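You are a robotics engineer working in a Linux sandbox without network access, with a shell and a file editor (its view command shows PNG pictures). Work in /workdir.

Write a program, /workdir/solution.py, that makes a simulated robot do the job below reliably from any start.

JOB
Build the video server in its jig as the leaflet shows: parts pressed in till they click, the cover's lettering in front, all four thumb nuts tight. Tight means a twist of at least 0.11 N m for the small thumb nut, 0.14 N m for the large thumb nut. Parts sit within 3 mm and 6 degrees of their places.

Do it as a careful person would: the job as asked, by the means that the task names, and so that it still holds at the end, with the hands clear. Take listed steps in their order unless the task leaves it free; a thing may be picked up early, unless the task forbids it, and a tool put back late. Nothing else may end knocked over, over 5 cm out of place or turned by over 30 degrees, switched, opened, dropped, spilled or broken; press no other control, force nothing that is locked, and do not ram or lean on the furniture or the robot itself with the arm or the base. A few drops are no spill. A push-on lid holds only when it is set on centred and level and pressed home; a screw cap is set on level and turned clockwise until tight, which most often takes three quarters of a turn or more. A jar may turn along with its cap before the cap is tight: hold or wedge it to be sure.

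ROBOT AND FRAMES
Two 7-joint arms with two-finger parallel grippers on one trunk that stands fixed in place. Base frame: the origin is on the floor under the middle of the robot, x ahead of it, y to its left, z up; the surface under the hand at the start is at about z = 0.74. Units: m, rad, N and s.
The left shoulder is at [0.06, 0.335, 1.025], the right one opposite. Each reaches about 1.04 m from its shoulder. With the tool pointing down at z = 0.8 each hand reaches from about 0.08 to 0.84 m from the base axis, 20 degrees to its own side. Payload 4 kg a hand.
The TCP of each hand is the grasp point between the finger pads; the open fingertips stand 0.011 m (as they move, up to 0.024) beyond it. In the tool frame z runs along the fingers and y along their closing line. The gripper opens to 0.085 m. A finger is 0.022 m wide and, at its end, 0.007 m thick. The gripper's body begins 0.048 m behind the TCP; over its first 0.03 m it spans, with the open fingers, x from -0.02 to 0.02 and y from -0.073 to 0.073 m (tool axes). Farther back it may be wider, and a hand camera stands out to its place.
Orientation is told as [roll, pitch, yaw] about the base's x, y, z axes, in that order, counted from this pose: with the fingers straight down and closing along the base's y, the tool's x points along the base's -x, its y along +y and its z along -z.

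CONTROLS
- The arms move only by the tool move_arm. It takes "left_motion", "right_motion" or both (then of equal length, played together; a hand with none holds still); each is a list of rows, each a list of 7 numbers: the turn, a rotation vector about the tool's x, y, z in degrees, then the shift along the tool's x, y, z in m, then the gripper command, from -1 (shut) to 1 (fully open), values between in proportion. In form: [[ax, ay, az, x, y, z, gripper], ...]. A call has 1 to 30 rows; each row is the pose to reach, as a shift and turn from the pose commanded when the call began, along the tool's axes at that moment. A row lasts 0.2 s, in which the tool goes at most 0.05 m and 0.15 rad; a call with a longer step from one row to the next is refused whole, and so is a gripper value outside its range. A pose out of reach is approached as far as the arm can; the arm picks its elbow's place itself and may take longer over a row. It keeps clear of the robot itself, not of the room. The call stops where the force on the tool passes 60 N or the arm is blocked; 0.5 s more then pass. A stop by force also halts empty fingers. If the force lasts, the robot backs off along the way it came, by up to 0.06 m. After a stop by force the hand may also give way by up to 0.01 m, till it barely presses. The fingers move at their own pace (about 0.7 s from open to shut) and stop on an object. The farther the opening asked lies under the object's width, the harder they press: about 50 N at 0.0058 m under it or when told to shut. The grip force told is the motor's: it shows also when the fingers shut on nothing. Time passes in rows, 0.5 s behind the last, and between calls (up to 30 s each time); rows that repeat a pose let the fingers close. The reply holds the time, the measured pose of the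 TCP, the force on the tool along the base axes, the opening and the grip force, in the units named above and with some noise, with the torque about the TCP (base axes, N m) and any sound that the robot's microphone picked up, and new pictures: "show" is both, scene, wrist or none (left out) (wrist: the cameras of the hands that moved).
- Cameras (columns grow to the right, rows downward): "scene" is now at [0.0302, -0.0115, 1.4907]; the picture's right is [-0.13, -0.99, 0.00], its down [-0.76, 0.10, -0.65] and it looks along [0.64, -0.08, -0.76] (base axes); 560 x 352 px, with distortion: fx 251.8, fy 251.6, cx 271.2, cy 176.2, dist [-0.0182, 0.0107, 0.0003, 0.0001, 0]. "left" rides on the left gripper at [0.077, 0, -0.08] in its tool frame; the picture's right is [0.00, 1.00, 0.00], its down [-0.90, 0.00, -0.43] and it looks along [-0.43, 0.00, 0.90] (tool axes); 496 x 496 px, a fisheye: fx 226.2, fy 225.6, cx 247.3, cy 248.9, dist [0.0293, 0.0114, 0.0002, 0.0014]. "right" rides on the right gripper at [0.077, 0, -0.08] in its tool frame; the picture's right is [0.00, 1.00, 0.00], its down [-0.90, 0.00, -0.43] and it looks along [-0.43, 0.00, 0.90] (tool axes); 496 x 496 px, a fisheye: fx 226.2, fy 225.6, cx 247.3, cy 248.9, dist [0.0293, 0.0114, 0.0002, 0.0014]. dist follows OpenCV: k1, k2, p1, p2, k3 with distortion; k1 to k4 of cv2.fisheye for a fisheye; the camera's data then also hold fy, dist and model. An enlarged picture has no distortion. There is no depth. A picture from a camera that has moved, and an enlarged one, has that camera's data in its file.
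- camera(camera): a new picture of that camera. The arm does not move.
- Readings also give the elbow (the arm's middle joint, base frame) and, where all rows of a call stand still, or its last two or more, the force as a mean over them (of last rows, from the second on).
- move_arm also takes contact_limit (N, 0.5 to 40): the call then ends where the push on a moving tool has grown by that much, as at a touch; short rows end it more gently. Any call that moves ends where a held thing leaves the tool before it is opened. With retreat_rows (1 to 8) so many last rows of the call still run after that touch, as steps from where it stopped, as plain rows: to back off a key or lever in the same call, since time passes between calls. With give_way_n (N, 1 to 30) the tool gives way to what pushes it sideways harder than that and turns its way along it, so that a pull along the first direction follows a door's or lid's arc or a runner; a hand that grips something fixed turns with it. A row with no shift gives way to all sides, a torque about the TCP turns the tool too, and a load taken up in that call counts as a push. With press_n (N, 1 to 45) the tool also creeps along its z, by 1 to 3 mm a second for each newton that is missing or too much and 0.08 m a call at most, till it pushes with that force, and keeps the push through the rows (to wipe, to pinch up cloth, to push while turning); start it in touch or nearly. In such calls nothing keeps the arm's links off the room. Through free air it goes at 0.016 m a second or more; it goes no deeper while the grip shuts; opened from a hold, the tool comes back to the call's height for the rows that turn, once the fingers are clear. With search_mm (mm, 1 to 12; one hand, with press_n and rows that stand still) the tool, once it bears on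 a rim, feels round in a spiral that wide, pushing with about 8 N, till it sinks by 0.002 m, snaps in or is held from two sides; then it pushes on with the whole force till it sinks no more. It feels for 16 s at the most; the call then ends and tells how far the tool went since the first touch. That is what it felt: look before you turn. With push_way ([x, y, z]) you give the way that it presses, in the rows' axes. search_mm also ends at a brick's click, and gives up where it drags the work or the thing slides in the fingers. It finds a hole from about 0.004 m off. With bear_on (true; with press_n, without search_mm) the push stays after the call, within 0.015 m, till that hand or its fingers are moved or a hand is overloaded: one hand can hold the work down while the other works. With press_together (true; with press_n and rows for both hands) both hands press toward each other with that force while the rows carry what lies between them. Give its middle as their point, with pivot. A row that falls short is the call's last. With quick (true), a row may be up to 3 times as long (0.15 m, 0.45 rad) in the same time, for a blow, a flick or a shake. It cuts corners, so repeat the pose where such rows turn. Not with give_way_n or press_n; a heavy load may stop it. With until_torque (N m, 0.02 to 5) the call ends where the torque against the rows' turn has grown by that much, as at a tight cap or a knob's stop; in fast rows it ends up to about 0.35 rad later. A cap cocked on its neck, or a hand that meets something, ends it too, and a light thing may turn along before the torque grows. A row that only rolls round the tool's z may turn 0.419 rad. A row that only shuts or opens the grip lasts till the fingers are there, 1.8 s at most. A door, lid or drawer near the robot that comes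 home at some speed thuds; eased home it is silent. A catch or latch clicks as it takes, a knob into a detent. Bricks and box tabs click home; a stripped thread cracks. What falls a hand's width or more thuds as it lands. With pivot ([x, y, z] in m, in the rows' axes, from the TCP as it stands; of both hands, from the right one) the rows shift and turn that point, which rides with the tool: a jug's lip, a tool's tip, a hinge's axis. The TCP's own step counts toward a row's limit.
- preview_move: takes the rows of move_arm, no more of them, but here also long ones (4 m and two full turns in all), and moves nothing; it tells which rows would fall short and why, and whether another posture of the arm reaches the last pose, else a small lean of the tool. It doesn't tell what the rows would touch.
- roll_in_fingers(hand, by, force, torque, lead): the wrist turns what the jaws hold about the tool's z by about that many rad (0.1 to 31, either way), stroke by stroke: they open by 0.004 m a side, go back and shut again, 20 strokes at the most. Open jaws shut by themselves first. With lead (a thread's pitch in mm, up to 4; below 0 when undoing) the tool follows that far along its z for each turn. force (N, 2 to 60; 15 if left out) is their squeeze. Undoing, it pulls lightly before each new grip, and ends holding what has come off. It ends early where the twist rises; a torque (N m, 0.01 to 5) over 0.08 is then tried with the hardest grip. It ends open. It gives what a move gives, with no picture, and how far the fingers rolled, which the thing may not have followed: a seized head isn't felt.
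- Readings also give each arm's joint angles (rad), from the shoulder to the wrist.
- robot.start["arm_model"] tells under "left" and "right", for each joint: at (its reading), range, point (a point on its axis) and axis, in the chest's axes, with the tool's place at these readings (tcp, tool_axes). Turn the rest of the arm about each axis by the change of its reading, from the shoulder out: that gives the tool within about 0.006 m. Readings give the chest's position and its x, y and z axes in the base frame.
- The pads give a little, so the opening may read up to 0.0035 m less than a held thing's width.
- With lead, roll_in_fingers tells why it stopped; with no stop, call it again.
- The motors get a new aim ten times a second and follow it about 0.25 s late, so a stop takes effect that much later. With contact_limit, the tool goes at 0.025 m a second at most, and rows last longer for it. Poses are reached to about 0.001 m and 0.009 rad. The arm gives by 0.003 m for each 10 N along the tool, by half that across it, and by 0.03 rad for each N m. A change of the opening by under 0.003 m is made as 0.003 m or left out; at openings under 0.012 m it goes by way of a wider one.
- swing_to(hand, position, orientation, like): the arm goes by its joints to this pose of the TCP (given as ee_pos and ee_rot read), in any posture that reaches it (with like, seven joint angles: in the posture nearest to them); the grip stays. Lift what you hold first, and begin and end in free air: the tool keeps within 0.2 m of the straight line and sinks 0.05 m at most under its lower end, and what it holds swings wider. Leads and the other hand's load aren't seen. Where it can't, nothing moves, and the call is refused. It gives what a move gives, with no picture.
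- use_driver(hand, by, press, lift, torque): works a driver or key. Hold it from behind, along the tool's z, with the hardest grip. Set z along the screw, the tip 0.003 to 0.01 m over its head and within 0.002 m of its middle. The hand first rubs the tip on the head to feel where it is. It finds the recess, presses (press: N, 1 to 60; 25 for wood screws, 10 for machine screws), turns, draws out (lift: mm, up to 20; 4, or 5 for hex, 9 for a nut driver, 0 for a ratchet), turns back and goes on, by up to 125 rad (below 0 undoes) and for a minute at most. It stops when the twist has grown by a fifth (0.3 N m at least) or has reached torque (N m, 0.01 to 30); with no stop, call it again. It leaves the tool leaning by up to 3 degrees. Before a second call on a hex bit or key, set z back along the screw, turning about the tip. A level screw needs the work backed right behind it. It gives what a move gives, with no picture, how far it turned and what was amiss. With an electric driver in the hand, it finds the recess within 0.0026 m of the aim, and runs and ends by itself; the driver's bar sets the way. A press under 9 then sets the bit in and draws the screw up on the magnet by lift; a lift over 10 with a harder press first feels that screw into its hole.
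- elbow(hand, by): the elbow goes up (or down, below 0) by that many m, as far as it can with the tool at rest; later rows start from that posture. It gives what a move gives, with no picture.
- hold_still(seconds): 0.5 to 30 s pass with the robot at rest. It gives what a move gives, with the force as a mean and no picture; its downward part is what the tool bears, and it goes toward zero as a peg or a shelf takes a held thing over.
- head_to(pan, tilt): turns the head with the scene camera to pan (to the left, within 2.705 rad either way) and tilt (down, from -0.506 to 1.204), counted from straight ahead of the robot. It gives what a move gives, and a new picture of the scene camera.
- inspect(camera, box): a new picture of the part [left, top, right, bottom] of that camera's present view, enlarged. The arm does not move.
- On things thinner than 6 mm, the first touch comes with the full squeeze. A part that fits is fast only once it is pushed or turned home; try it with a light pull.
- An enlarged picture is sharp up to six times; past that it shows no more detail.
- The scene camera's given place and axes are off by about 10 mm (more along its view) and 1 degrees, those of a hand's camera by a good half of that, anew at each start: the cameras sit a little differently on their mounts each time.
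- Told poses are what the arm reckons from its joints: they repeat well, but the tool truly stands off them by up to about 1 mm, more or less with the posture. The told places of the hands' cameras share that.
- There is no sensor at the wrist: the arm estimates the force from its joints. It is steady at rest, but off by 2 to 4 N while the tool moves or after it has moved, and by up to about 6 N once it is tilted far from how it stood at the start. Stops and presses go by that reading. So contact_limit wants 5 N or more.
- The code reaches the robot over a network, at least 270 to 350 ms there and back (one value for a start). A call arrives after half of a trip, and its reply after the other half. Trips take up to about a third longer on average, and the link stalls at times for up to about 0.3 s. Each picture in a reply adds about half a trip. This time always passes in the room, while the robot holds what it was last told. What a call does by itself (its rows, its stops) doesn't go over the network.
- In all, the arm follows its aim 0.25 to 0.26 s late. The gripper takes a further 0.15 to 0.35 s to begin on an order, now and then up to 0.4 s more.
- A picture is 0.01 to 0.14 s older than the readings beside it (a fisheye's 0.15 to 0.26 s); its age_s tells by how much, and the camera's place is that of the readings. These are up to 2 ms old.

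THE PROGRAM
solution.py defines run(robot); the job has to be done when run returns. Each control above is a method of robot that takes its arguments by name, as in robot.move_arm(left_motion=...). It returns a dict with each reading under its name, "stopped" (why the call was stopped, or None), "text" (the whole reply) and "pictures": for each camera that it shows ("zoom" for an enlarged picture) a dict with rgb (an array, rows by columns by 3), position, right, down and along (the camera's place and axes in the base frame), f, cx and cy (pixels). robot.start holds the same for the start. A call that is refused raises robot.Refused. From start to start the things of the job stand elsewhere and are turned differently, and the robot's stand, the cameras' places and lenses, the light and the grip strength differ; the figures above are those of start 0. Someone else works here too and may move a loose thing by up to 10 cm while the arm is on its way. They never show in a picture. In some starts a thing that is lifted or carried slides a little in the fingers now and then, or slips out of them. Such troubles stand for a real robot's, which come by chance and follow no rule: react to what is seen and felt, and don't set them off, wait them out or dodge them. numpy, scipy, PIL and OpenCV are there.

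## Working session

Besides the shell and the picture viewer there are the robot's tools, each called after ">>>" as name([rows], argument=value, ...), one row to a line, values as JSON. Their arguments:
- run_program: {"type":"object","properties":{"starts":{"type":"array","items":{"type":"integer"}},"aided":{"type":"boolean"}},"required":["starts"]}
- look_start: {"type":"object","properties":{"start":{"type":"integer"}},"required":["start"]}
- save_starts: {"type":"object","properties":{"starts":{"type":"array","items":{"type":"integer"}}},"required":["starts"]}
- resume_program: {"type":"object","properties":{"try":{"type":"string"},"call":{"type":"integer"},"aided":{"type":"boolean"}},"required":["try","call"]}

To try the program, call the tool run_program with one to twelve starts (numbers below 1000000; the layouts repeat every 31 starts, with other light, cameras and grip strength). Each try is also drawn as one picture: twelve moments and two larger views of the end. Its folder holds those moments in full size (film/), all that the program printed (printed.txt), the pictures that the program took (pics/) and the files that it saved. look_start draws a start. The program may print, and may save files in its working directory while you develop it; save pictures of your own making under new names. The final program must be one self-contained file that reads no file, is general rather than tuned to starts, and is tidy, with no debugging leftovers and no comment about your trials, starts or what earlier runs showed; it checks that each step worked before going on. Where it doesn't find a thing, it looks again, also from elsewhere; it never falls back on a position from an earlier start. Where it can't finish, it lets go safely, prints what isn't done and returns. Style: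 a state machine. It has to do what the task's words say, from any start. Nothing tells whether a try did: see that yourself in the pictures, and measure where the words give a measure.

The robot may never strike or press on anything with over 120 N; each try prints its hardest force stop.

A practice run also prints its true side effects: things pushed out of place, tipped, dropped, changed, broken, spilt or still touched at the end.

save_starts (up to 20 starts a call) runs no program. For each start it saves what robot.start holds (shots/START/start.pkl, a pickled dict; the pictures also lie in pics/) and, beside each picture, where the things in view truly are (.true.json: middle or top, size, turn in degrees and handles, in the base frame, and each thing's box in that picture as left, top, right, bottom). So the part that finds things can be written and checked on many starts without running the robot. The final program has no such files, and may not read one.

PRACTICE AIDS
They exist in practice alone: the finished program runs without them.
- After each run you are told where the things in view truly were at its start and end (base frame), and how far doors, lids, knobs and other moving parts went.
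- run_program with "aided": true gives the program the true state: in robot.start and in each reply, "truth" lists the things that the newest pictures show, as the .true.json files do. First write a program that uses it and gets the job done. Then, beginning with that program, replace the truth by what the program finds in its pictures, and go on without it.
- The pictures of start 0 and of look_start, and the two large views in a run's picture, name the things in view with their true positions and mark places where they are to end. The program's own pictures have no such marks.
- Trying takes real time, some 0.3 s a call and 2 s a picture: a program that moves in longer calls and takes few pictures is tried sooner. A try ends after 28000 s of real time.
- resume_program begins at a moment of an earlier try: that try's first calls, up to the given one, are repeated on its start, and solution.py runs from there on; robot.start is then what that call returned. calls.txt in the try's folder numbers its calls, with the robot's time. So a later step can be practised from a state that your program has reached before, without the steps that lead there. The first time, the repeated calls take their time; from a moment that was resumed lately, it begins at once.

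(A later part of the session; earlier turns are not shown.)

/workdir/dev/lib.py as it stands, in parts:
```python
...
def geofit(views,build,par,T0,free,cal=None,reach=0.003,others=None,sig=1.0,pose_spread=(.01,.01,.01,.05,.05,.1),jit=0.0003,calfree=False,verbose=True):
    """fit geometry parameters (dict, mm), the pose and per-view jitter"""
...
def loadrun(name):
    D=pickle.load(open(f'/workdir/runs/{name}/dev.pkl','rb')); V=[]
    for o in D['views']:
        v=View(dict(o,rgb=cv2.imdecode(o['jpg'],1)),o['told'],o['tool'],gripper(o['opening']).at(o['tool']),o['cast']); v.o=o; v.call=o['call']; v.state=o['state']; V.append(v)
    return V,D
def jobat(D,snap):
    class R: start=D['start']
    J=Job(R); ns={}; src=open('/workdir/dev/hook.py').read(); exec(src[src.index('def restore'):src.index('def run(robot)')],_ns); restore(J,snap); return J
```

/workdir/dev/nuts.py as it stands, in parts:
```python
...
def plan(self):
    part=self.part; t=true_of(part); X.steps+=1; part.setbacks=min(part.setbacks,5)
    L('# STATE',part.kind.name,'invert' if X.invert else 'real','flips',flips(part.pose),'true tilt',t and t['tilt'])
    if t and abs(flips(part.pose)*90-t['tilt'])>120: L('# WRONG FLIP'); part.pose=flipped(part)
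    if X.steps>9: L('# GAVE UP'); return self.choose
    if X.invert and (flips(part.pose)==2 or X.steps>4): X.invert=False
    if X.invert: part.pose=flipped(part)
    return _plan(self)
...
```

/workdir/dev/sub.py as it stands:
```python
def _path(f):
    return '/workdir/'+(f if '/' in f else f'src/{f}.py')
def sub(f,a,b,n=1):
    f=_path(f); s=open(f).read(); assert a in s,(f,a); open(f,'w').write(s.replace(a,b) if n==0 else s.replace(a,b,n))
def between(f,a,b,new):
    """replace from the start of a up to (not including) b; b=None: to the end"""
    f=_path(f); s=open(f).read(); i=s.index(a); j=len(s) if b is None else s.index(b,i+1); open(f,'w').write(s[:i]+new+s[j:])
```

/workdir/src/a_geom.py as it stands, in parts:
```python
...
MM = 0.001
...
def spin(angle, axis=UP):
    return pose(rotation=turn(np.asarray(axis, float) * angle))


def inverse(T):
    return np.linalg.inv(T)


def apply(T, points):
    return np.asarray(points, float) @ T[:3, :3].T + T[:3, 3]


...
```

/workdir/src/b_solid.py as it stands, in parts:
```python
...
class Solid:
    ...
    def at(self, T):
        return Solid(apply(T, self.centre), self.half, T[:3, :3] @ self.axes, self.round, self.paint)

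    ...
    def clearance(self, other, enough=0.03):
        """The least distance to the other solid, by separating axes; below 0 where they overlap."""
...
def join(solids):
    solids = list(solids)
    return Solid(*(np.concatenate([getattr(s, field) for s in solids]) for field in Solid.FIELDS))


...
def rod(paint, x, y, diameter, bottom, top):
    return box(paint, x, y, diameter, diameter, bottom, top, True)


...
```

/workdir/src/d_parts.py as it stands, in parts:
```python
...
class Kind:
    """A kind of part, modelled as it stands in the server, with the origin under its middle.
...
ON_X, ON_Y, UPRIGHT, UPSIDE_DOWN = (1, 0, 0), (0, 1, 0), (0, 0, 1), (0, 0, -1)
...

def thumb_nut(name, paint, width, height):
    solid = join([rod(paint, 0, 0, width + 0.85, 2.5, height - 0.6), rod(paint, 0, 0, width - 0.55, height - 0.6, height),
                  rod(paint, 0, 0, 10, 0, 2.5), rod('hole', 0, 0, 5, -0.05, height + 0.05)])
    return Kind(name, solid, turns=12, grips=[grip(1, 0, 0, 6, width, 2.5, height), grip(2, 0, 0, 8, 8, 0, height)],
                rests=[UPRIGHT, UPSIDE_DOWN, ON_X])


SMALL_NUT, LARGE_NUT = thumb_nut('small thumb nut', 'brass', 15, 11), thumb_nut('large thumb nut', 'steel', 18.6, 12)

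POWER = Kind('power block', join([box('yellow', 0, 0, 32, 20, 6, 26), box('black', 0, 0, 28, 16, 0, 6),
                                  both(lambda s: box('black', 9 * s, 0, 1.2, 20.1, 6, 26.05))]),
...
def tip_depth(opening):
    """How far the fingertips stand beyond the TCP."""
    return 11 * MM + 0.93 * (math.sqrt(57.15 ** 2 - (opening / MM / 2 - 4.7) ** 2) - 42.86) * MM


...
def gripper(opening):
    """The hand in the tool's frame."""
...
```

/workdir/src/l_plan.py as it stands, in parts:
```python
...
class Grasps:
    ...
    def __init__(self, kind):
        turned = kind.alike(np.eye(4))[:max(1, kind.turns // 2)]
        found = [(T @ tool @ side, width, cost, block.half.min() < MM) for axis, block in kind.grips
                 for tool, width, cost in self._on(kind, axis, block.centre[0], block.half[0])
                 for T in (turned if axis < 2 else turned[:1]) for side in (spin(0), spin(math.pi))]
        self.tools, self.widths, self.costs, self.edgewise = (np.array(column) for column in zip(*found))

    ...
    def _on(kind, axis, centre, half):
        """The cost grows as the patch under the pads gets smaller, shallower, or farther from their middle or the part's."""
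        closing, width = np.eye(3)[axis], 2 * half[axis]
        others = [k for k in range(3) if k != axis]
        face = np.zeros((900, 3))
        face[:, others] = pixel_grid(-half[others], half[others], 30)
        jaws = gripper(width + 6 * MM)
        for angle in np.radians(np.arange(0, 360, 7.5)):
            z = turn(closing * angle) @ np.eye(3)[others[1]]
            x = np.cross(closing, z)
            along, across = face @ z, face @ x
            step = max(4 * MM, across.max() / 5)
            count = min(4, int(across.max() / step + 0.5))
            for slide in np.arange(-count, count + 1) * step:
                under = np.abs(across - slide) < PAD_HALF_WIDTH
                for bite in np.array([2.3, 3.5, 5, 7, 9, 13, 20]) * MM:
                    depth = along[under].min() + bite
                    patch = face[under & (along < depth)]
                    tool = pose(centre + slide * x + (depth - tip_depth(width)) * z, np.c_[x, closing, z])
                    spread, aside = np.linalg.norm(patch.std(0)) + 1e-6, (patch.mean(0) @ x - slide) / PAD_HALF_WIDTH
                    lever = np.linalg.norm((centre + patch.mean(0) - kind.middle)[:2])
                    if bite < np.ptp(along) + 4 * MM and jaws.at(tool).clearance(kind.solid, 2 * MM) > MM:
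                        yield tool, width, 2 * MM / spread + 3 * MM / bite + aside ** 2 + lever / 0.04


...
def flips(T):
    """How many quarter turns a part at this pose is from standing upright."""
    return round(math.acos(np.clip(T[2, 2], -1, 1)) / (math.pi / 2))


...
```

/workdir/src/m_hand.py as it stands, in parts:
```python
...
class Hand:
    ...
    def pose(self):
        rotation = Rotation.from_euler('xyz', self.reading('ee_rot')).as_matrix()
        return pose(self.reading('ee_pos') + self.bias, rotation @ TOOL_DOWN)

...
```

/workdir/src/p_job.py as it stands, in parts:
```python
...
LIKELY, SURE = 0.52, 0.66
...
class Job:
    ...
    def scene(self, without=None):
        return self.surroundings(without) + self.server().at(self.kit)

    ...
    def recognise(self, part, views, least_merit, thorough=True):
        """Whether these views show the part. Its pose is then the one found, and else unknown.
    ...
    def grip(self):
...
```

View /workdir/v/nuts.png

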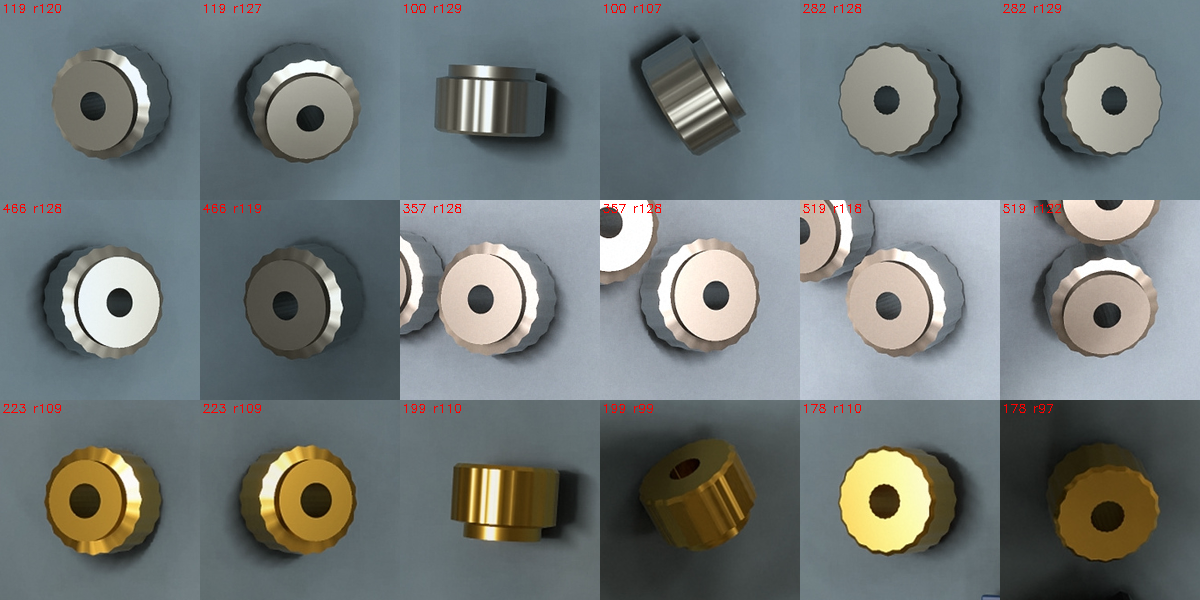

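```bash
cd /workdir; export OMP_NUM_THREADS=1 OPENBLAS_NUM_THREADS=1
cat > dev/t.py <<'EOF'
exec(open('/workdir/dev/lib.py').read())
for name,calls in (('036_start35',(119,100,466,223,199)),('036_start50',(357,519,273))):
    V,D=loadrun(name)
    for c in calls:
        vs=[v for v in V if v.call<=c][-2:]
        key=[k for k in D['states'] if k[0]==c and k[1]=='plan'][0]; J=jobat(D,D['states'][key]); p=J.part
        large=p.kind is LARGE_NUT; T=p.pose; m=pose(p.kind.middle)
        if large and flips(T)==0: T=T@m@spin(math.pi,ON_X)@inverse(m)
        paint='steel' if large else 'brass'; H=12 if large else 11
        def build(w,c,h,t): return join([rod(paint,0,0,w,h,H-0.6),rod(paint,0,0,t,H-0.6,H),rod(paint,0,0,c,0,h),rod('hole',0,0,5,-0.05,H+0.05)])
        par,T2,_,_=geofit(vs,build,dict(w=19.45,c=15,h=2.5,t=18) if large else dict(w=15.85,c=11.5,h=2.5,t=14.4),T,['w','c','h'],cal=inverse(vs[0].tool@np.eye(4))@vs[0].told if False else None,reach=0.0015,others=None,pose_spread=(.002,.002,.0003,.01,.01,.05),verbose=False) if [setattr(v,'mount',inverse(v.tool)@v.told) for v in vs] else 0
        print(name,c,p.kind.name,flips(T),{k:round(float(x),2) for k,x in par.items()})
EOF
python dev/t.py; N=22 W=175 dev/lr 036_start35 119 160 'plan|pregr|CONTACT|short|off|gripped|TROUB'; N=12 W=175 dev/lr 036_start35 408 430 'plan|pregr|CONTACT|short|off|gripped|TROUB|recog'; echo; N=40 W=175 dev/lr 036_start50 109 222 'plan|pregr|in hand|down|short|off|gripped|TROUB|recog'
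```

```text
036_start35 119 large thumb nut 2 {'w': 20.03, 'c': 15.77, 'h': 2.2, 't': 18.0}
036_start35 100 large thumb nut 1 {'w': 21.11, 'c': 14.91, 'h': 2.33, 't': 18.0}
036_start35 466 large thumb nut 2 {'w': 20.14, 'c': 15.92, 'h': 2.26, 't': 18.0}
036_start35 223 small thumb nut 2 {'w': 16.01, 'c': 11.75, 'h': 2.27, 't': 14.4}
036_start35 199 small thumb nut 1 {'w': 15.93, 'c': 11.86, 'h': 2.44, 't': 14.4}
036_start50 357 large thumb nut 2 {'w': 20.11, 'c': 15.77, 'h': 2.09, 't': 18.0}
036_start50 519 large thumb nut 2 {'w': 20.02, 'c': 15.72, 'h': 2.22, 't': 18.0}
036_start50 273 small thumb nut 2 {'w': 16.01, 'c': 11.79, 'h': 2.28, 't': 14.4}
[119 292s] # plan large thumb nut right tool [-13.63   0.   -15.21] z [0.38 0.   0.92] y [-0. -1.  0.] w 18.6 aside [ -35.18 -253.01    9.71] tilts [12, 68]
[122 313s] # pregrasp large thumb nut 0.37 [ 0.1  -0.27  0.07  0.02  0.   -0.09] err [-0.87  0.57  0.89] tilt 167/180
[124 318s] # gripped large thumb nut 0.0 0.0186 35.9
[124 318s] !! TROUBLE the fingers missed the large thumb nut
[135 335s] # plan large thumb nut right tool [ 16.49   0.   -13.3 ] z [-0.5   0.    0.87] y [0. 1. 0.] w 18.6 aside [ -29.99 -206.01    9.69] tilts [22, 60]
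[138 352s] # pregrasp large thumb nut 0.41 [ 0.52  0.33 -0.05  0.06  0.03  0.24] err [ 1.67 -0.7   0.87] tilt 169/180
[140 357s] # gripped large thumb nut 0.0 0.0186 40.1
[140 357s] !! TROUBLE the fingers missed the large thumb nut
[408 1070s] # recognise small thumb nut 1.08/0.88 0.77/0.60 0.77/0.61 err [0.34 0.1  0.68] tilt 0/0
[408 1070s] # plan small thumb nut left tool [-20.94   0.    -9.96] z [0.87 0.   0.5 ] y [0. 1. 0.] w 15.0 aside [-27.23 154.76   7.9 ] tilts [60, 30]
[411 1099s] # pregrasp small thumb nut 0.63 [ 0.23  0.18  0.01 -0.   -0.01  0.  ] err [0.58 0.28 0.69] tilt 180/0
[413 1104s] # gripped small thumb nut 0.0 0.015 40.1
[413 1104s] !! TROUBLE the fingers missed the small thumb nut
[428 1143s] # recognise small thumb nut 1.05/0.87 0.75/0.58 0.70/0.57 err [ 0.37 -0.44  0.72] tilt 0/0
[428 1143s] # plan small thumb nut NONE
[428 1143s] !! TROUBLE there is no way to hold the small thumb nut

[109 264s] # recognise large thumb nut 1.07/0.83 1.06/0.83 0.79/0.58 err [ 0.48 -0.93  0.08] tilt 0/0
[109 264s] # plan large thumb nut right tool [-15.84   0.   -13.4 ] z [0.61 0.   0.79] y [0. 1. 0.] w 18.6 aside [   4.8  -197.03    9.77] tilts [38, 53]
[112 286s] # pregrasp large thumb nut 0.87 [ 0.18  0.74 -0.04  0.05 -0.03  0.  ] err [ 0.66 -0.19  0.04] tilt 180/0
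[114 291s] # gripped large thumb nut 0.0184 0.0186 41.1
[118 298s] # in hand large thumb nut 0.61 [ 0.19 -0.01  0.02  0.01 -0.01  0.  ] err [ 0.66 -0.62  0.8 ] tilt 90/89
[120 302s] # down large thumb nut [-0.19  0.11 11.75  0.1  -0.18 -0.09] F [-0.1 -1.8  0.3] w 0.0184
[125 318s]     off right 10 [-0.14  2.07 -1.15  0.16  0.17  0.16] F [ 0.4 -0.8  2.3] w 0.0304 0.1
[130 325s] # recognise large thumb nut 0.90/0.82 0.86/0.82 0.86/0.82 err [ 0.38 -1.12 -0.07] tilt 0/0
[130 325s] # plan large thumb nut right tool [-13.62   0.   -16.34] z [0.5  0.   0.87] y [-0. -1.  0.] w 18.6 aside [  10.02 -206.02    9.76] tilts [30, 60]
[133 344s] # pregrasp large thumb nut 0.54 [ 1.99  1.48  0.39  0.1  -0.2   0.01] err [2.4  0.37 0.32] tilt 180/0
[134 346s] !! TROUBLE the fingers met something on their way to the large thumb nut
[145 364s] # recognise large thumb nut 1.05/0.82 0.78/0.58 0.77/0.57 err [ 0.45 -0.89 -0.14] tilt 0/0
[145 364s] # plan large thumb nut right tool [ 14.09   0.   -16.32] z [-0.38  0.    0.92] y [0. 1. 0.] w 18.6 aside [  10.01 -206.02    9.76] tilts [23, 68]
[148 380s] # pregrasp large thumb nut 0.47 [-2.13 -0.59  0.31 -0.05  0.12 -0.01] err [-1.69 -1.48  0.17] tilt 180/0
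[150 384s] # gripped large thumb nut 0.02 0.0186 40.7
[154 391s] # in hand large thumb nut 0.51 [-0.19 -0.13 -0.27  0.04 -0.41 -0.01] err [-0.6  -1.13 -2.37] tilt 90/91
[156 395s] # down large thumb nut [ 0.08 -0.23  7.85  0.1  -0.34  0.1 ] F [ 1.3 -1.4  2.7] w 0.02
[164 408s] # recognise large thumb nut 0.66/0.57 0.65/0.57 0.65/0.64 err [-0.49 -1.06 -1.5 ] tilt 12/180
[164 408s] !! TROUBLE the large thumb nut is not where it was
[192 452s] # recognise server cover 0.86/0.69 0.83/0.74 0.52/0.40 err [-0.01 -0.1  -0.8 ] tilt 1/0
[192 452s] # recognise main board 1.22/0.82 1.22/0.82 0.54/0.31 err [ 0.63 -0.9  -0.7 ] tilt 0/0
[192 452s] # recognise disk cage 0.98/0.79 0.98/0.78 0.82/0.86 err [ 0.43 -0.9  -1.23] tilt 0/0
[192 452s] # recognise small disk 1.02/0.83 -0.07/0.04 -0.08/0.07 err [-0.15 -0.19  1.93] tilt 0/0
[192 452s] # recognise small disk 0.75/0.68 0.32/0.36 -0.07/0.03 err [ 0.27 -0.74  0.33] tilt 0/0
[192 452s] # recognise power block 0.98/0.72 0.93/0.84 0.90/0.73 err [0.57 1.5  1.15] tilt 90/0
[192 452s] # recognise network card 0.97/0.67 0.96/0.66 0.56/0.40 err [ 0.29 -2.03 -0.83] tilt 90/90
[192 452s] # recognise cooling fan 1.22/0.88 1.21/0.88 1.10/0.86 err [ 0.   -0.62 -0.48] tilt 0/0
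[192 452s] # recognise heat sink 0.91/0.63 0.88/0.63 0.28/0.24 err [5.47 1.   0.55] tilt 0/0
[192 452s] # recognise memory module 0.54/0.60 0.53/0.61 -0.06/0.22 err [ 0.69 13.79  0.02] tilt 1/0
[192 452s] # recognise large thumb nut 0.43/0.40 0.31/0.44 0.28/0.35 err [-85.62  43.18  -0.83] tilt 89/180
[192 452s] # recognise small thumb nut 1.08/0.85 1.06/0.82 0.90/0.65 err [ 0.37 -1.53 -0.24] tilt 0/0
[192 452s] # recognise small thumb nut 1.12/0.87 1.11/0.86 0.86/0.66 err [ 0.49 -1.27  0.33] tilt 0/0
[198 492s] # recognise small thumb nut 1.06/0.89 1.06/0.88 0.70/0.54 err [ 0.61 -0.82  0.77] tilt 0/0
[198 492s] # plan small thumb nut right tool [-19.9    0.    -9.36] z [0.87 0.   0.5 ] y [0. 1. 0.] w 15.0 aside [-34.76 147.23   7.96] tilts [60, 30]
[200 523s]     off right 19 [ 2.48 -0.14  0.28  0.14 -0.09 -0.21] F [-1.5 -0.8  2.6] w 0.0227 0.2
[202 524s] # pregrasp small thumb nut 0.46 [-0.38  0.6   0.13 -0.04  0.06  0.  ] err [ 0.22 -0.22  0.9 ] tilt 180/0
[204 529s] # gripped small thumb nut 0.0 0.015 31.2
[204 529s] !! TROUBLE the fingers missed the small thumb nut
[206 532s]     off right 3 [ 1.8  -1.1  -2.2  -0.04  0.11 -0.11] F [-0.1 -2.3  1.8] w 0.0227 0.2
[218 565s] # recognise small thumb nut 0.74/0.73 0.74/0.73 0.70/0.73 err [ 1.07 -1.04  0.63] tilt 90/90
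```

```bash
cd /workdir; export OMP_NUM_THREADS=1 OPENBLAS_NUM_THREADS=1; cat > dev/p.py <<'EOF'
exec(open('/workdir/dev/sub.py').read())
between('d_parts','def thumb_nut(','SMALL_NUT, LARGE_NUT','''def thumb_nut(name, paint, width, height):
    """The width is that across the flats of the knurl, on which the jaws bear along a narrow strip."""
    top = height - 0.6
    solid = join([rod(paint, 0, 0, width + 0.95, 2.4, top), rod(paint, 0, 0, width - 0.55, top, height),
                  rod(paint, 0, 0, width - 3, 0, 2.4), rod('hole', 0, 0, 5, -0.05, height + 0.05)])
    return Kind(name, solid, turns=12, grips=[grip(1, 0, 0, 2, width, 3, top), grip(2, 0, 0, 8, 8, 0, height)],
                rests=[UPRIGHT, UPSIDE_DOWN, ON_X])


''')
sub('l_plan','count = min(4, int(across.max() / step + 0.5))','count = np.clip(round(across.max() / step), 2, 4)')
sub('l_plan','block.half.min() < MM)','block.half.min() < 0.9 * MM)')
EOF
python dev/p.py
cat > dev/t.py <<'EOF'
exec(open('/workdir/dev/lib.py').read())
import multiprocessing as mp
cv2.setNumThreads(1)
LOG=[]
def note(w,*a): LOG.append((w,a))
def one(name):
    V,D=loadrun(name); out=[]; G=functools.lru_cache(None)(Grasps)
    for key,s in D['states'].items():
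        if key[1]!='plan': continue
        vs=[v for v in V if v.call<=key[0]][-2:]; J=jobat(D,s); p=J.part; J.grasps=G
        if 'nut' not in p.kind.name: continue
        J.recognise(p,vs,SURE); F=[a for w,a in LOG if w=='recognise'][-1][1]
        t=min(vs[1].o['truth'][p.kind.name],key=lambda t:np.linalg.norm(t['centre']-apply(F[0][2],p.kind.middle)))
        other=[f for f in F if F[0][2][:3,2]@f[2][:3,2]<0]
        line=f"{name[4:]} {key[0]} {p.kind.name[:5]} true {t['tilt']} got {flips(F[0][2])} {F[0][0]:.2f}/{F[0][1]:.2f} flip "+(f"{other[0][0]:.2f}/{other[0][1]:.2f}" if other else '-')
        if 'plan' in sys.argv and p.pose is not None and flips(p.pose):
            t0=time.process_time(); p.setbacks=0
            try:
                J.plan(); m=J.move; tip=apply(m.tool,[0,0,tip_depth(m.width)]); P=np.c_[np.zeros((90,2)),np.linspace(3,p.kind.size[2]*1000-0.6,90)*MM]; Q=apply(inverse(m.tool),P)
                cover=((Q[:,2]<tip_depth(m.width)-MM)&(np.abs(Q[:,0])<0.010)).mean()*(p.kind.size[2]*1000-3.6)
                lift=-gripper(m.width).at(m.target.pose@m.tool).clearance(J.scene(p))
                line+=f" | w {m.width*1000:.0f} to {flips(m.target.pose)} tilts {[round(float(np.degrees(np.arccos(-(T@m.tool)[2,2].clip(-1,1))))) for T in (p.pose,m.target.pose)]} cover {cover:.1f} lift {lift*1000:.1f}"
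            except Trouble: line+=' NONE'
            line+=f' t {time.process_time()-t0:.0f}'
        out.append(line)
    return '\n'.join(out)
with mp.Pool(2) as P:
    for r in P.imap(one,[a for a in sys.argv[1:] if a!='plan']): print(r,flush=True)
EOF
time python dev/t.py 036_start35 036_start50 plan 2>&1 | head -60
```

```text
start35 79 large true 0 got 0 1.08/0.82 flip 0.76/0.52
start35 100 large true 90 got 1 0.82/0.80 flip 0.58/0.58 | w 19 to 0 tilts [22, 68] cover 4.4 lift -0.3 t 3
start35 119 large true 180 got 2 1.00/0.82 flip 0.85/0.61 | w 19 to 1 tilts [22, 68] cover 2.5 lift -3.5 t 17
start35 135 large true 180 got 2 0.96/0.85 flip 0.81/0.60 | w 19 to 1 tilts [22, 68] cover 2.5 lift -3.5 t 17
start35 178 small true 0 got 0 1.05/0.85 flip 0.73/0.54
start35 199 small true 90 got 1 0.90/0.76 flip 0.57/0.47 | w 15 to 0 tilts [22, 68] cover 1.3 lift -3.9 t 3
start35 223 small true 180 got 2 1.00/0.91 flip 0.77/0.57 | w 15 to 1 tilts [60, 30] cover 3.4 lift 2.3 t 64
start35 244 small true 90 got 1 0.90/0.80 flip 0.63/0.51 | w 15 to 0 tilts [23, 68] cover 1.3 lift -3.9 t 1
start35 266 small true 0 got 0 1.08/0.90 flip 0.74/0.58
start35 282 large true 0 got 0 1.11/0.85 flip 0.79/0.55
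start35 302 large true 90 got 1 0.87/0.72 flip 0.60/0.55 | w 19 to 0 tilts [23, 68] cover 4.4 lift -0.3 t 2
start35 322 large true 180 got 2 1.01/0.84 flip 0.80/0.52 | w 19 to 1 tilts [22, 68] cover 2.5 lift -3.5 t 16
start35 341 large true 90 got 1 0.88/0.84 flip 0.58/0.54 | w 19 to 0 tilts [23, 68] cover 4.4 lift -0.3 t 2
start35 386 small true 0 got 0 1.07/0.88 flip 0.76/0.58
start35 397 small true 0 got 0 1.07/0.88 flip 0.76/0.58
start35 408 small true 0 got 0 1.07/0.88 flip 0.77/0.58
start35 428 small true 0 got 0 1.06/0.87 flip 0.75/0.58
start35 466 large true 180 got 2 1.00/0.84 flip 0.82/0.53 | w 19 to 1 tilts [22, 68] cover 2.5 lift 0.2 t 15
start35 487 large true 90 got 1 0.79/0.77 flip 0.46/0.47 | w 19 to 0 tilts [22, 68] cover 4.4 lift -0.3 t 1
start35 506 large true 0 got 0 1.07/0.81 flip 0.74/0.51
start50 109 large true 0 got 0 1.06/0.82 flip 0.74/0.53
start50 130 large true 0 got 0 0.89/0.82 flip 0.83/0.80
start50 145 large true 0 got 0 1.04/0.82 flip 0.81/0.79
start50 198 small true 0 got 0 1.05/0.89 flip 0.74/0.56
start50 218 small true 90 got 1 0.83/0.84 flip 0.53/0.45 NONE t 16
start50 253 small true 90 got 1 0.92/0.79 flip 0.56/0.52 | w 15 to 1 tilts [0, 0] cover 7.5 lift -4.0 t 4
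start50 273 small true 180 got 2 0.99/0.90 flip 0.79/0.55 | w 15 to 1 tilts [22, 68] cover 2.4 lift -1.6 t 27
start50 296 small true 90 got 1 0.93/0.82 flip 0.62/0.45 | w 15 to 0 tilts [38, 52] cover 1.2 lift -1.6 t 1
start50 315 small true 0 got 0 1.08/0.88 flip 0.77/0.58
start50 357 large true 180 got 2 0.96/0.85 flip 0.82/0.61 | w 19 to 1 tilts [22, 68] cover 2.5 lift -3.6 t 21
start50 376 large true 180 got 2 0.96/0.85 flip 0.90/0.84 | w 19 to 1 tilts [30, 60] cover 2.5 lift -0.5 t 18
start50 396 small true 0 got 0 1.05/0.87 flip 0.74/0.54
start50 416 small true 90 got 1 0.97/0.80 flip 0.93/0.80 | w 15 to 0 tilts [22, 68] cover 4.4 lift -3.5 t 1
start50 433 small true 90 got 1 0.95/0.77 flip 0.93/0.81 | w 15 to 0 tilts [22, 68] cover 4.4 lift -3.5 t 1
start50 450 small true 90 got 1 0.96/0.78 flip 0.94/0.80 | w 15 to 0 tilts [22, 68] cover 4.4 lift -3.5 t 1
start50 500 large true 180 got 2 0.94/0.84 flip 0.92/0.84 | w 19 to 1 tilts [30, 60] cover 2.5 lift -0.5 t 17
start50 519 large true 180 got 2 0.93/0.84 flip 0.76/0.54 | w 19 to 1 tilts [22, 68] cover 2.5 lift -3.6 t 22
start50 534 large true 180 got 2 0.95/0.85 flip 0.79/0.59 | w 19 to 1 tilts [22, 68] cover 2.5 lift -3.6 t 22
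start50 549 large true 180 got 2 0.95/0.84 flip 0.72/0.48 | w 19 to 1 tilts [60, 30] cover 3.5 lift 0.2 t 22
real	3m17.139s
user	6m0.428s
sys	0m1.057s
```

```bash
cd /workdir && ls && wc -l src/*.py dev/*.py && ls tries 2>/dev/null | tail -20
```

```text
dev
pics
runs
shots
solution.py
src
start0
tab.py
v
    95 src/a_geom.py
   129 src/b_solid.py
    39 src/c_cam.py
   159 src/d_parts.py
   134 src/e_fit.py
   366 src/f_find.py
    73 src/k_kin.py
   176 src/l_plan.py
   226 src/m_hand.py
    63 src/n_setup.py
   551 src/p_job.py
    63 dev/base.py
    35 dev/bench.py
    12 dev/bench2.py
    11 dev/build.py
    32 dev/c1.py
    26 dev/d1.py
    21 dev/d2.py
    23 dev/d3.py
    14 dev/d4.py
    29 dev/drops.py
    35 dev/e1.py
    55 dev/e2.py
    35 dev/e3.py
    18 dev/e4.py
     5 dev/endtruth.py
    22 dev/g1.py
    43 dev/g2.py
    28 dev/g3.py
    12 dev/g4.py
    11 dev/g5.py
   114 dev/hook.py
    91 dev/lib.py
    25 dev/mkbench.py
    19 dev/mont.py
    34 dev/nuts.py
    13 dev/p.py
    14 dev/replan.py
     7 dev/sub.py
    29 dev/survey.py
    28 dev/t.py
     9 dev/t2.py
    28 dev/t3.py
    26 dev/x.py
     1 dev/x1.py
    30 dev/x2.py
  3009 total
```

```bash
cd /workdir && cat src/a_geom.py src/b_solid.py src/c_cam.py
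```

```text
"""Builds the video server in its jig, in the order of the leaflet.

Every part is a small solid model. The hand cameras find a part by its colours and
measure it by fitting the model's edges to enlarged pictures. Grasps are chosen from
a few per part by reach and clearance. A state machine takes each part through
find, grip, carry, seat and check, and goes back a state wherever a check fails.
"""
import functools
import math

import cv2
import numpy as np
from scipy.optimize import least_squares
from scipy.spatial.transform import Rotation

MM = 0.001
UP = np.array([0.0, 0.0, 1.0])
TOOL_DOWN = np.diag([-1.0, 1.0, -1.0])


# ---------------------------------------------------------------- poses

def unit(v):
    v = np.asarray(v, float)
    return v / (np.linalg.norm(v, axis=-1, keepdims=True) + 1e-20)


def turn(vector):
    return Rotation.from_rotvec(vector).as_matrix()


def turn_of(matrix):
    return Rotation.from_matrix(matrix[:3, :3]).as_rotvec()


def pose(position=(0, 0, 0), rotation=None):
    T = np.eye(4)
    T[:3, 3] = position
    if rotation is not None:
        T[:3, :3] = rotation
    return T


def spin(angle, axis=UP):
    return pose(rotation=turn(np.asarray(axis, float) * angle))


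def inverse(T):
    return np.linalg.inv(T)


def apply(T, points):
    return np.asarray(points, float) @ T[:3, :3].T + T[:3, 3]


def shifted(T, shift):
    """The pose moved along the base's axes."""
    return pose(T[:3, 3] + shift, T[:3, :3])


def nudged(T, step):
    """The pose shifted by step[:3] and turned about its own origin by step[3:], in base axes."""
    return pose(T[:3, 3] + step[:3], turn(step[3:]) @ T[:3, :3])


def offset(T, reference):
    """The step that nudged() needs to bring reference to T."""
    return np.r_[T[:3, 3] - reference[:3, 3], turn_of(T[:3, :3] @ reference[:3, :3].T)]


def gap(A, B):
    """Distance and angle between two poses."""
    step = offset(A, B)
    return np.linalg.norm(step[:3]), np.linalg.norm(step[3:])


def wrap(angle):
    return (angle + math.pi) % (2 * math.pi) - math.pi


def swing_between(a, b):
    """Rotation vector of the shortest turn from direction a to direction b."""
    axis = np.cross(a, b)
    return unit(axis + [1e-9, 0, 0]) * math.atan2(np.linalg.norm(axis), np.dot(a, b))


def tool_rotation(yaw, lean=(0, 0, 0)):
    return turn(lean) @ turn(UP * yaw) @ TOOL_DOWN


def yaw_and_lean(T):
    lean = swing_between(-UP, T[:3, 2])
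    flat = turn(-lean) @ T[:3, :3] @ TOOL_DOWN
    return math.atan2(flat[1, 0], flat[0, 0]), lean


# ---------------------------------------------------------------- solids

class Solid:
    """Boxes and upright cylinders, each with its own axes and a paint."""

    FIELDS = ('centre', 'half', 'axes', 'round', 'paint')

    def __init__(self, centre, half, axes, round, paint):
        self.centre, self.half, self.axes, self.round, self.paint = centre, half, axes, round, paint

    def __add__(self, other):
        return join([self, other])

    def __getitem__(self, chosen):
        return Solid(*(getattr(self, field)[chosen] for field in self.FIELDS))

    def __len__(self):
        return len(self.centre)

    def at(self, T):
        return Solid(apply(T, self.centre), self.half, T[:3, :3] @ self.axes, self.round, self.paint)

    def corners(self):
        signs = np.array([[x, y, z] for x in (-1, 1) for y in (-1, 1) for z in (-1, 1)])
        return (self.centre[:, None] + (signs * self.half[:, None]) @ self.axes.transpose(0, 2, 1)).reshape(-1, 3)

    def extent(self, normals):
        """How far each piece reaches from its centre along each of its own row of normals."""
        reach = np.abs(normals @ self.axes) * self.half[:, None]
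        flat = np.where(self.round[:, None], np.hypot(reach[..., 0], reach[..., 1]), reach[..., 0] + reach[..., 1])
        return flat + reach[..., 2]

    def clearance(self, other, enough=0.03):
        """The least distance to the other solid, by separating axes; below 0 where they overlap."""
        mine, theirs = (np.einsum('mij,mj->mi', np.abs(s.axes), s.half) for s in (self, other))
        close = np.abs(self.centre[:, None] - other.centre) < mine[:, None] + theirs + enough
        first, second = np.nonzero(close.all(2))
        if not len(first):
            return enough
        a, b = self[first], other[second]
        apart = (b.centre - a.centre)[:, None]
        axes_a, axes_b = a.axes.transpose(0, 2, 1), b.axes.transpose(0, 2, 1)
        crossed = np.cross(axes_a[:, :, None], axes_b[:, None]).reshape(-1, 9, 3)
        normals = unit(np.concatenate([axes_a, axes_b, crossed, apart, apart * [1, 1, 0]], 1) + 1e-7)
        spaces = np.abs((normals * apart).sum(2)) - a.extent(normals) - b.extent(normals)
        return min(enough, spaces.max(1).min())

    def cast(self, origin, rays):
        """For each ray the distance to the first piece, that piece (-1 for none) and its normal."""
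        depth, piece, normal = np.full(len(rays), np.inf), np.full(len(rays), -1), np.zeros((len(rays), 3))
        toward = self.centre - origin
        miss = np.square(toward).sum(1) - np.square(rays @ toward.T)
        ray, hit = np.nonzero(miss < np.square(self.half).sum(1))
        start = np.einsum('mi,mij->mj', -toward, self.axes)[hit]
        way = np.einsum('ni,nij->nj', rays[ray], self.axes[hit]) + 1e-12
        half, is_round = self.half[hit], self.round[hit]
        enter, leave = (-np.sign(way) * half - start) / way, (np.sign(way) * half - start) / way
        a, b = np.square(way[:, :2]).sum(1), (way[:, :2] * start[:, :2]).sum(1)
        room = b ** 2 - a * (np.square(start[:, :2]).sum(1) - half[:, 0] ** 2)
        root = np.sqrt(np.maximum(room, 0))
        enter[is_round, :2] = ((-b - root) / a)[is_round, None]
        leave[is_round, :2] = ((-b + root) / a)[is_round, None]
        first = enter.max(1)
        met = np.nonzero((first < leave.min(1)) & (first > 0))[0]
        met = met[np.argsort(-first[met])]
        face = enter[met].argmax(1)
        local = -np.sign(way[met]) * np.eye(3)[face]
        curved = is_round[met] & (face < 2)
        local[curved] = unit((start[met] + first[met, None] * way[met]) * [1, 1, 0])[curved]
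        depth[ray[met]], piece[ray[met]] = first[met], hit[met]
        normal[ray[met]] = np.einsum('nij,nj->ni', self.axes[hit[met]], local)
        return depth, piece, normal

    def edges(self, eye, spacing):
        """Points along the edges and outlines, with their directions and their pieces."""
        points, ways, owners = [], [], []
        for index, (centre, half, axes) in enumerate(zip(self.centre, self.half, self.axes)):
            local, lines = (eye - centre) @ axes, []
            facing = np.abs(local) > half
            if self.round[index]:
                angles = np.linspace(0, 2 * math.pi, max(12, int(6.3 * half[0] / spacing)), endpoint=False)
                ring = np.stack([np.cos(angles), np.sin(angles), 0 * angles], 1)
                for end in (1, -1) if half[2] > 0.2 * MM else (np.sign(local[2]),):
                    lines.append((ring * half + end * half * UP, np.cross(UP, ring)))
                away = max(math.hypot(local[0], local[1]), half[0])
                for angle in math.atan2(local[1], local[0]) + np.array([-1, 1]) * math.acos(half[0] / away):
                    lines.append(_line(half * [math.cos(angle), math.sin(angle), 0], 2, half[2], spacing))
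            else:
                for along, (a, b) in enumerate(((1, 2), (0, 2), (0, 1))):
                    for side_a, side_b in ((1, 1), (1, -1), (-1, 1), (-1, -1)):
                        faces = [k for k, side in ((a, side_a), (b, side_b)) if facing[k] and local[k] * side > 0]
                        if any(half[a + b - k] > 0.2 * MM for k in faces):
                            middle = np.zeros(3)
                            middle[[a, b]] = side_a * half[a], side_b * half[b]
                            lines.append(_line(middle, along, half[along], spacing))
            for where, way in lines:
                points.append(centre + where @ axes.T)
                ways.append(way @ axes.T)
                owners.append(np.full(len(where), index))
        return np.concatenate(points), np.concatenate(ways), np.concatenate(owners)


def _line(middle, along, half, spacing):
    count = int(2 * half / spacing + 0.4)
    way = np.tile(np.eye(3)[along], (count, 1))
    return middle + way * ((np.arange(count) + 0.5) / max(count, 1) * 2 - 1)[:, None] * half, way


def join(solids):
    solids = list(solids)
    return Solid(*(np.concatenate([getattr(s, field) for s in solids]) for field in Solid.FIELDS))


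def box(paint, x, y, size_x, size_y, bottom, top, is_round=False):
    """All measures of the models are in mm."""
    return Solid(np.array([[x, y, (bottom + top) / 2]]) * MM, np.array([[size_x, size_y, top - bottom]]) * MM / 2,
                 np.eye(3)[None], np.array([is_round]), np.array([paint], dtype='U8'))


def rod(paint, x, y, diameter, bottom, top):
    return box(paint, x, y, diameter, diameter, bottom, top, True)


def frame(paint, x, y, size_x, size_y, wall, bottom, top):
    """Four walls round an opening of this size."""
    return join([box(paint, x + s * (size_x + wall) / 2, y, wall, size_y + 2 * wall, bottom, top) for s in (-1, 1)]
                + [box(paint, x, y + s * (size_y + wall) / 2, size_x, wall, bottom, top) for s in (-1, 1)])


# ---------------------------------------------------------------- pictures

def camera_pose(data):
    axes = np.array([data['right'], data['down'], data['along']], float).T
    return pose(data['position'], Rotation.from_matrix(axes).as_matrix())


class View:
    """An enlarged picture, which is a pinhole view, with the hand as it stood."""

    def __init__(self, data, told, tool=None, hand=None, cast=1.0):
        self.rgb = np.asarray(data['rgb'])
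        self.f, self.centre = data['f'], np.array([data['cx'], data['cy']], float)
        self.pose, self.told, self.tool, self.hand, self.cast = told, told, tool, hand, cast
        self.size = np.array(self.rgb.shape[1::-1])
        self._smoothed = {}

    def smooth(self, width):
        width = round(width * 2 + 0.4) / 2
        if width not in self._smoothed:
            self._smoothed[width] = cv2.GaussianBlur(self.rgb.astype(np.float32), (0, 0), width)
        return self._smoothed[width]

    def project(self, points):
        local = (np.asarray(points) - self.pose[:3, 3]) @ self.pose[:3, :3]
        return self.centre + self.f * local[..., :2] / np.maximum(local[..., 2:], 1e-3)

    def rays(self, pixels):
        flat = (np.asarray(pixels, float) - self.centre) / self.f
        return unit(np.concatenate([flat, np.ones_like(flat[..., :1])], -1) @ self.pose[:3, :3].T)

    def on_level(self, pixels, z):
        rays = self.rays(pixels)
        return self.pose[:3, 3] + rays * (z - self.pose[2, 3]) / np.minimum(rays[..., 2:], -0.02)

    def holds(self, pixels, border=2):
        return np.all((pixels >= border) & (pixels <= self.size - 1 - border), axis=-1)
```

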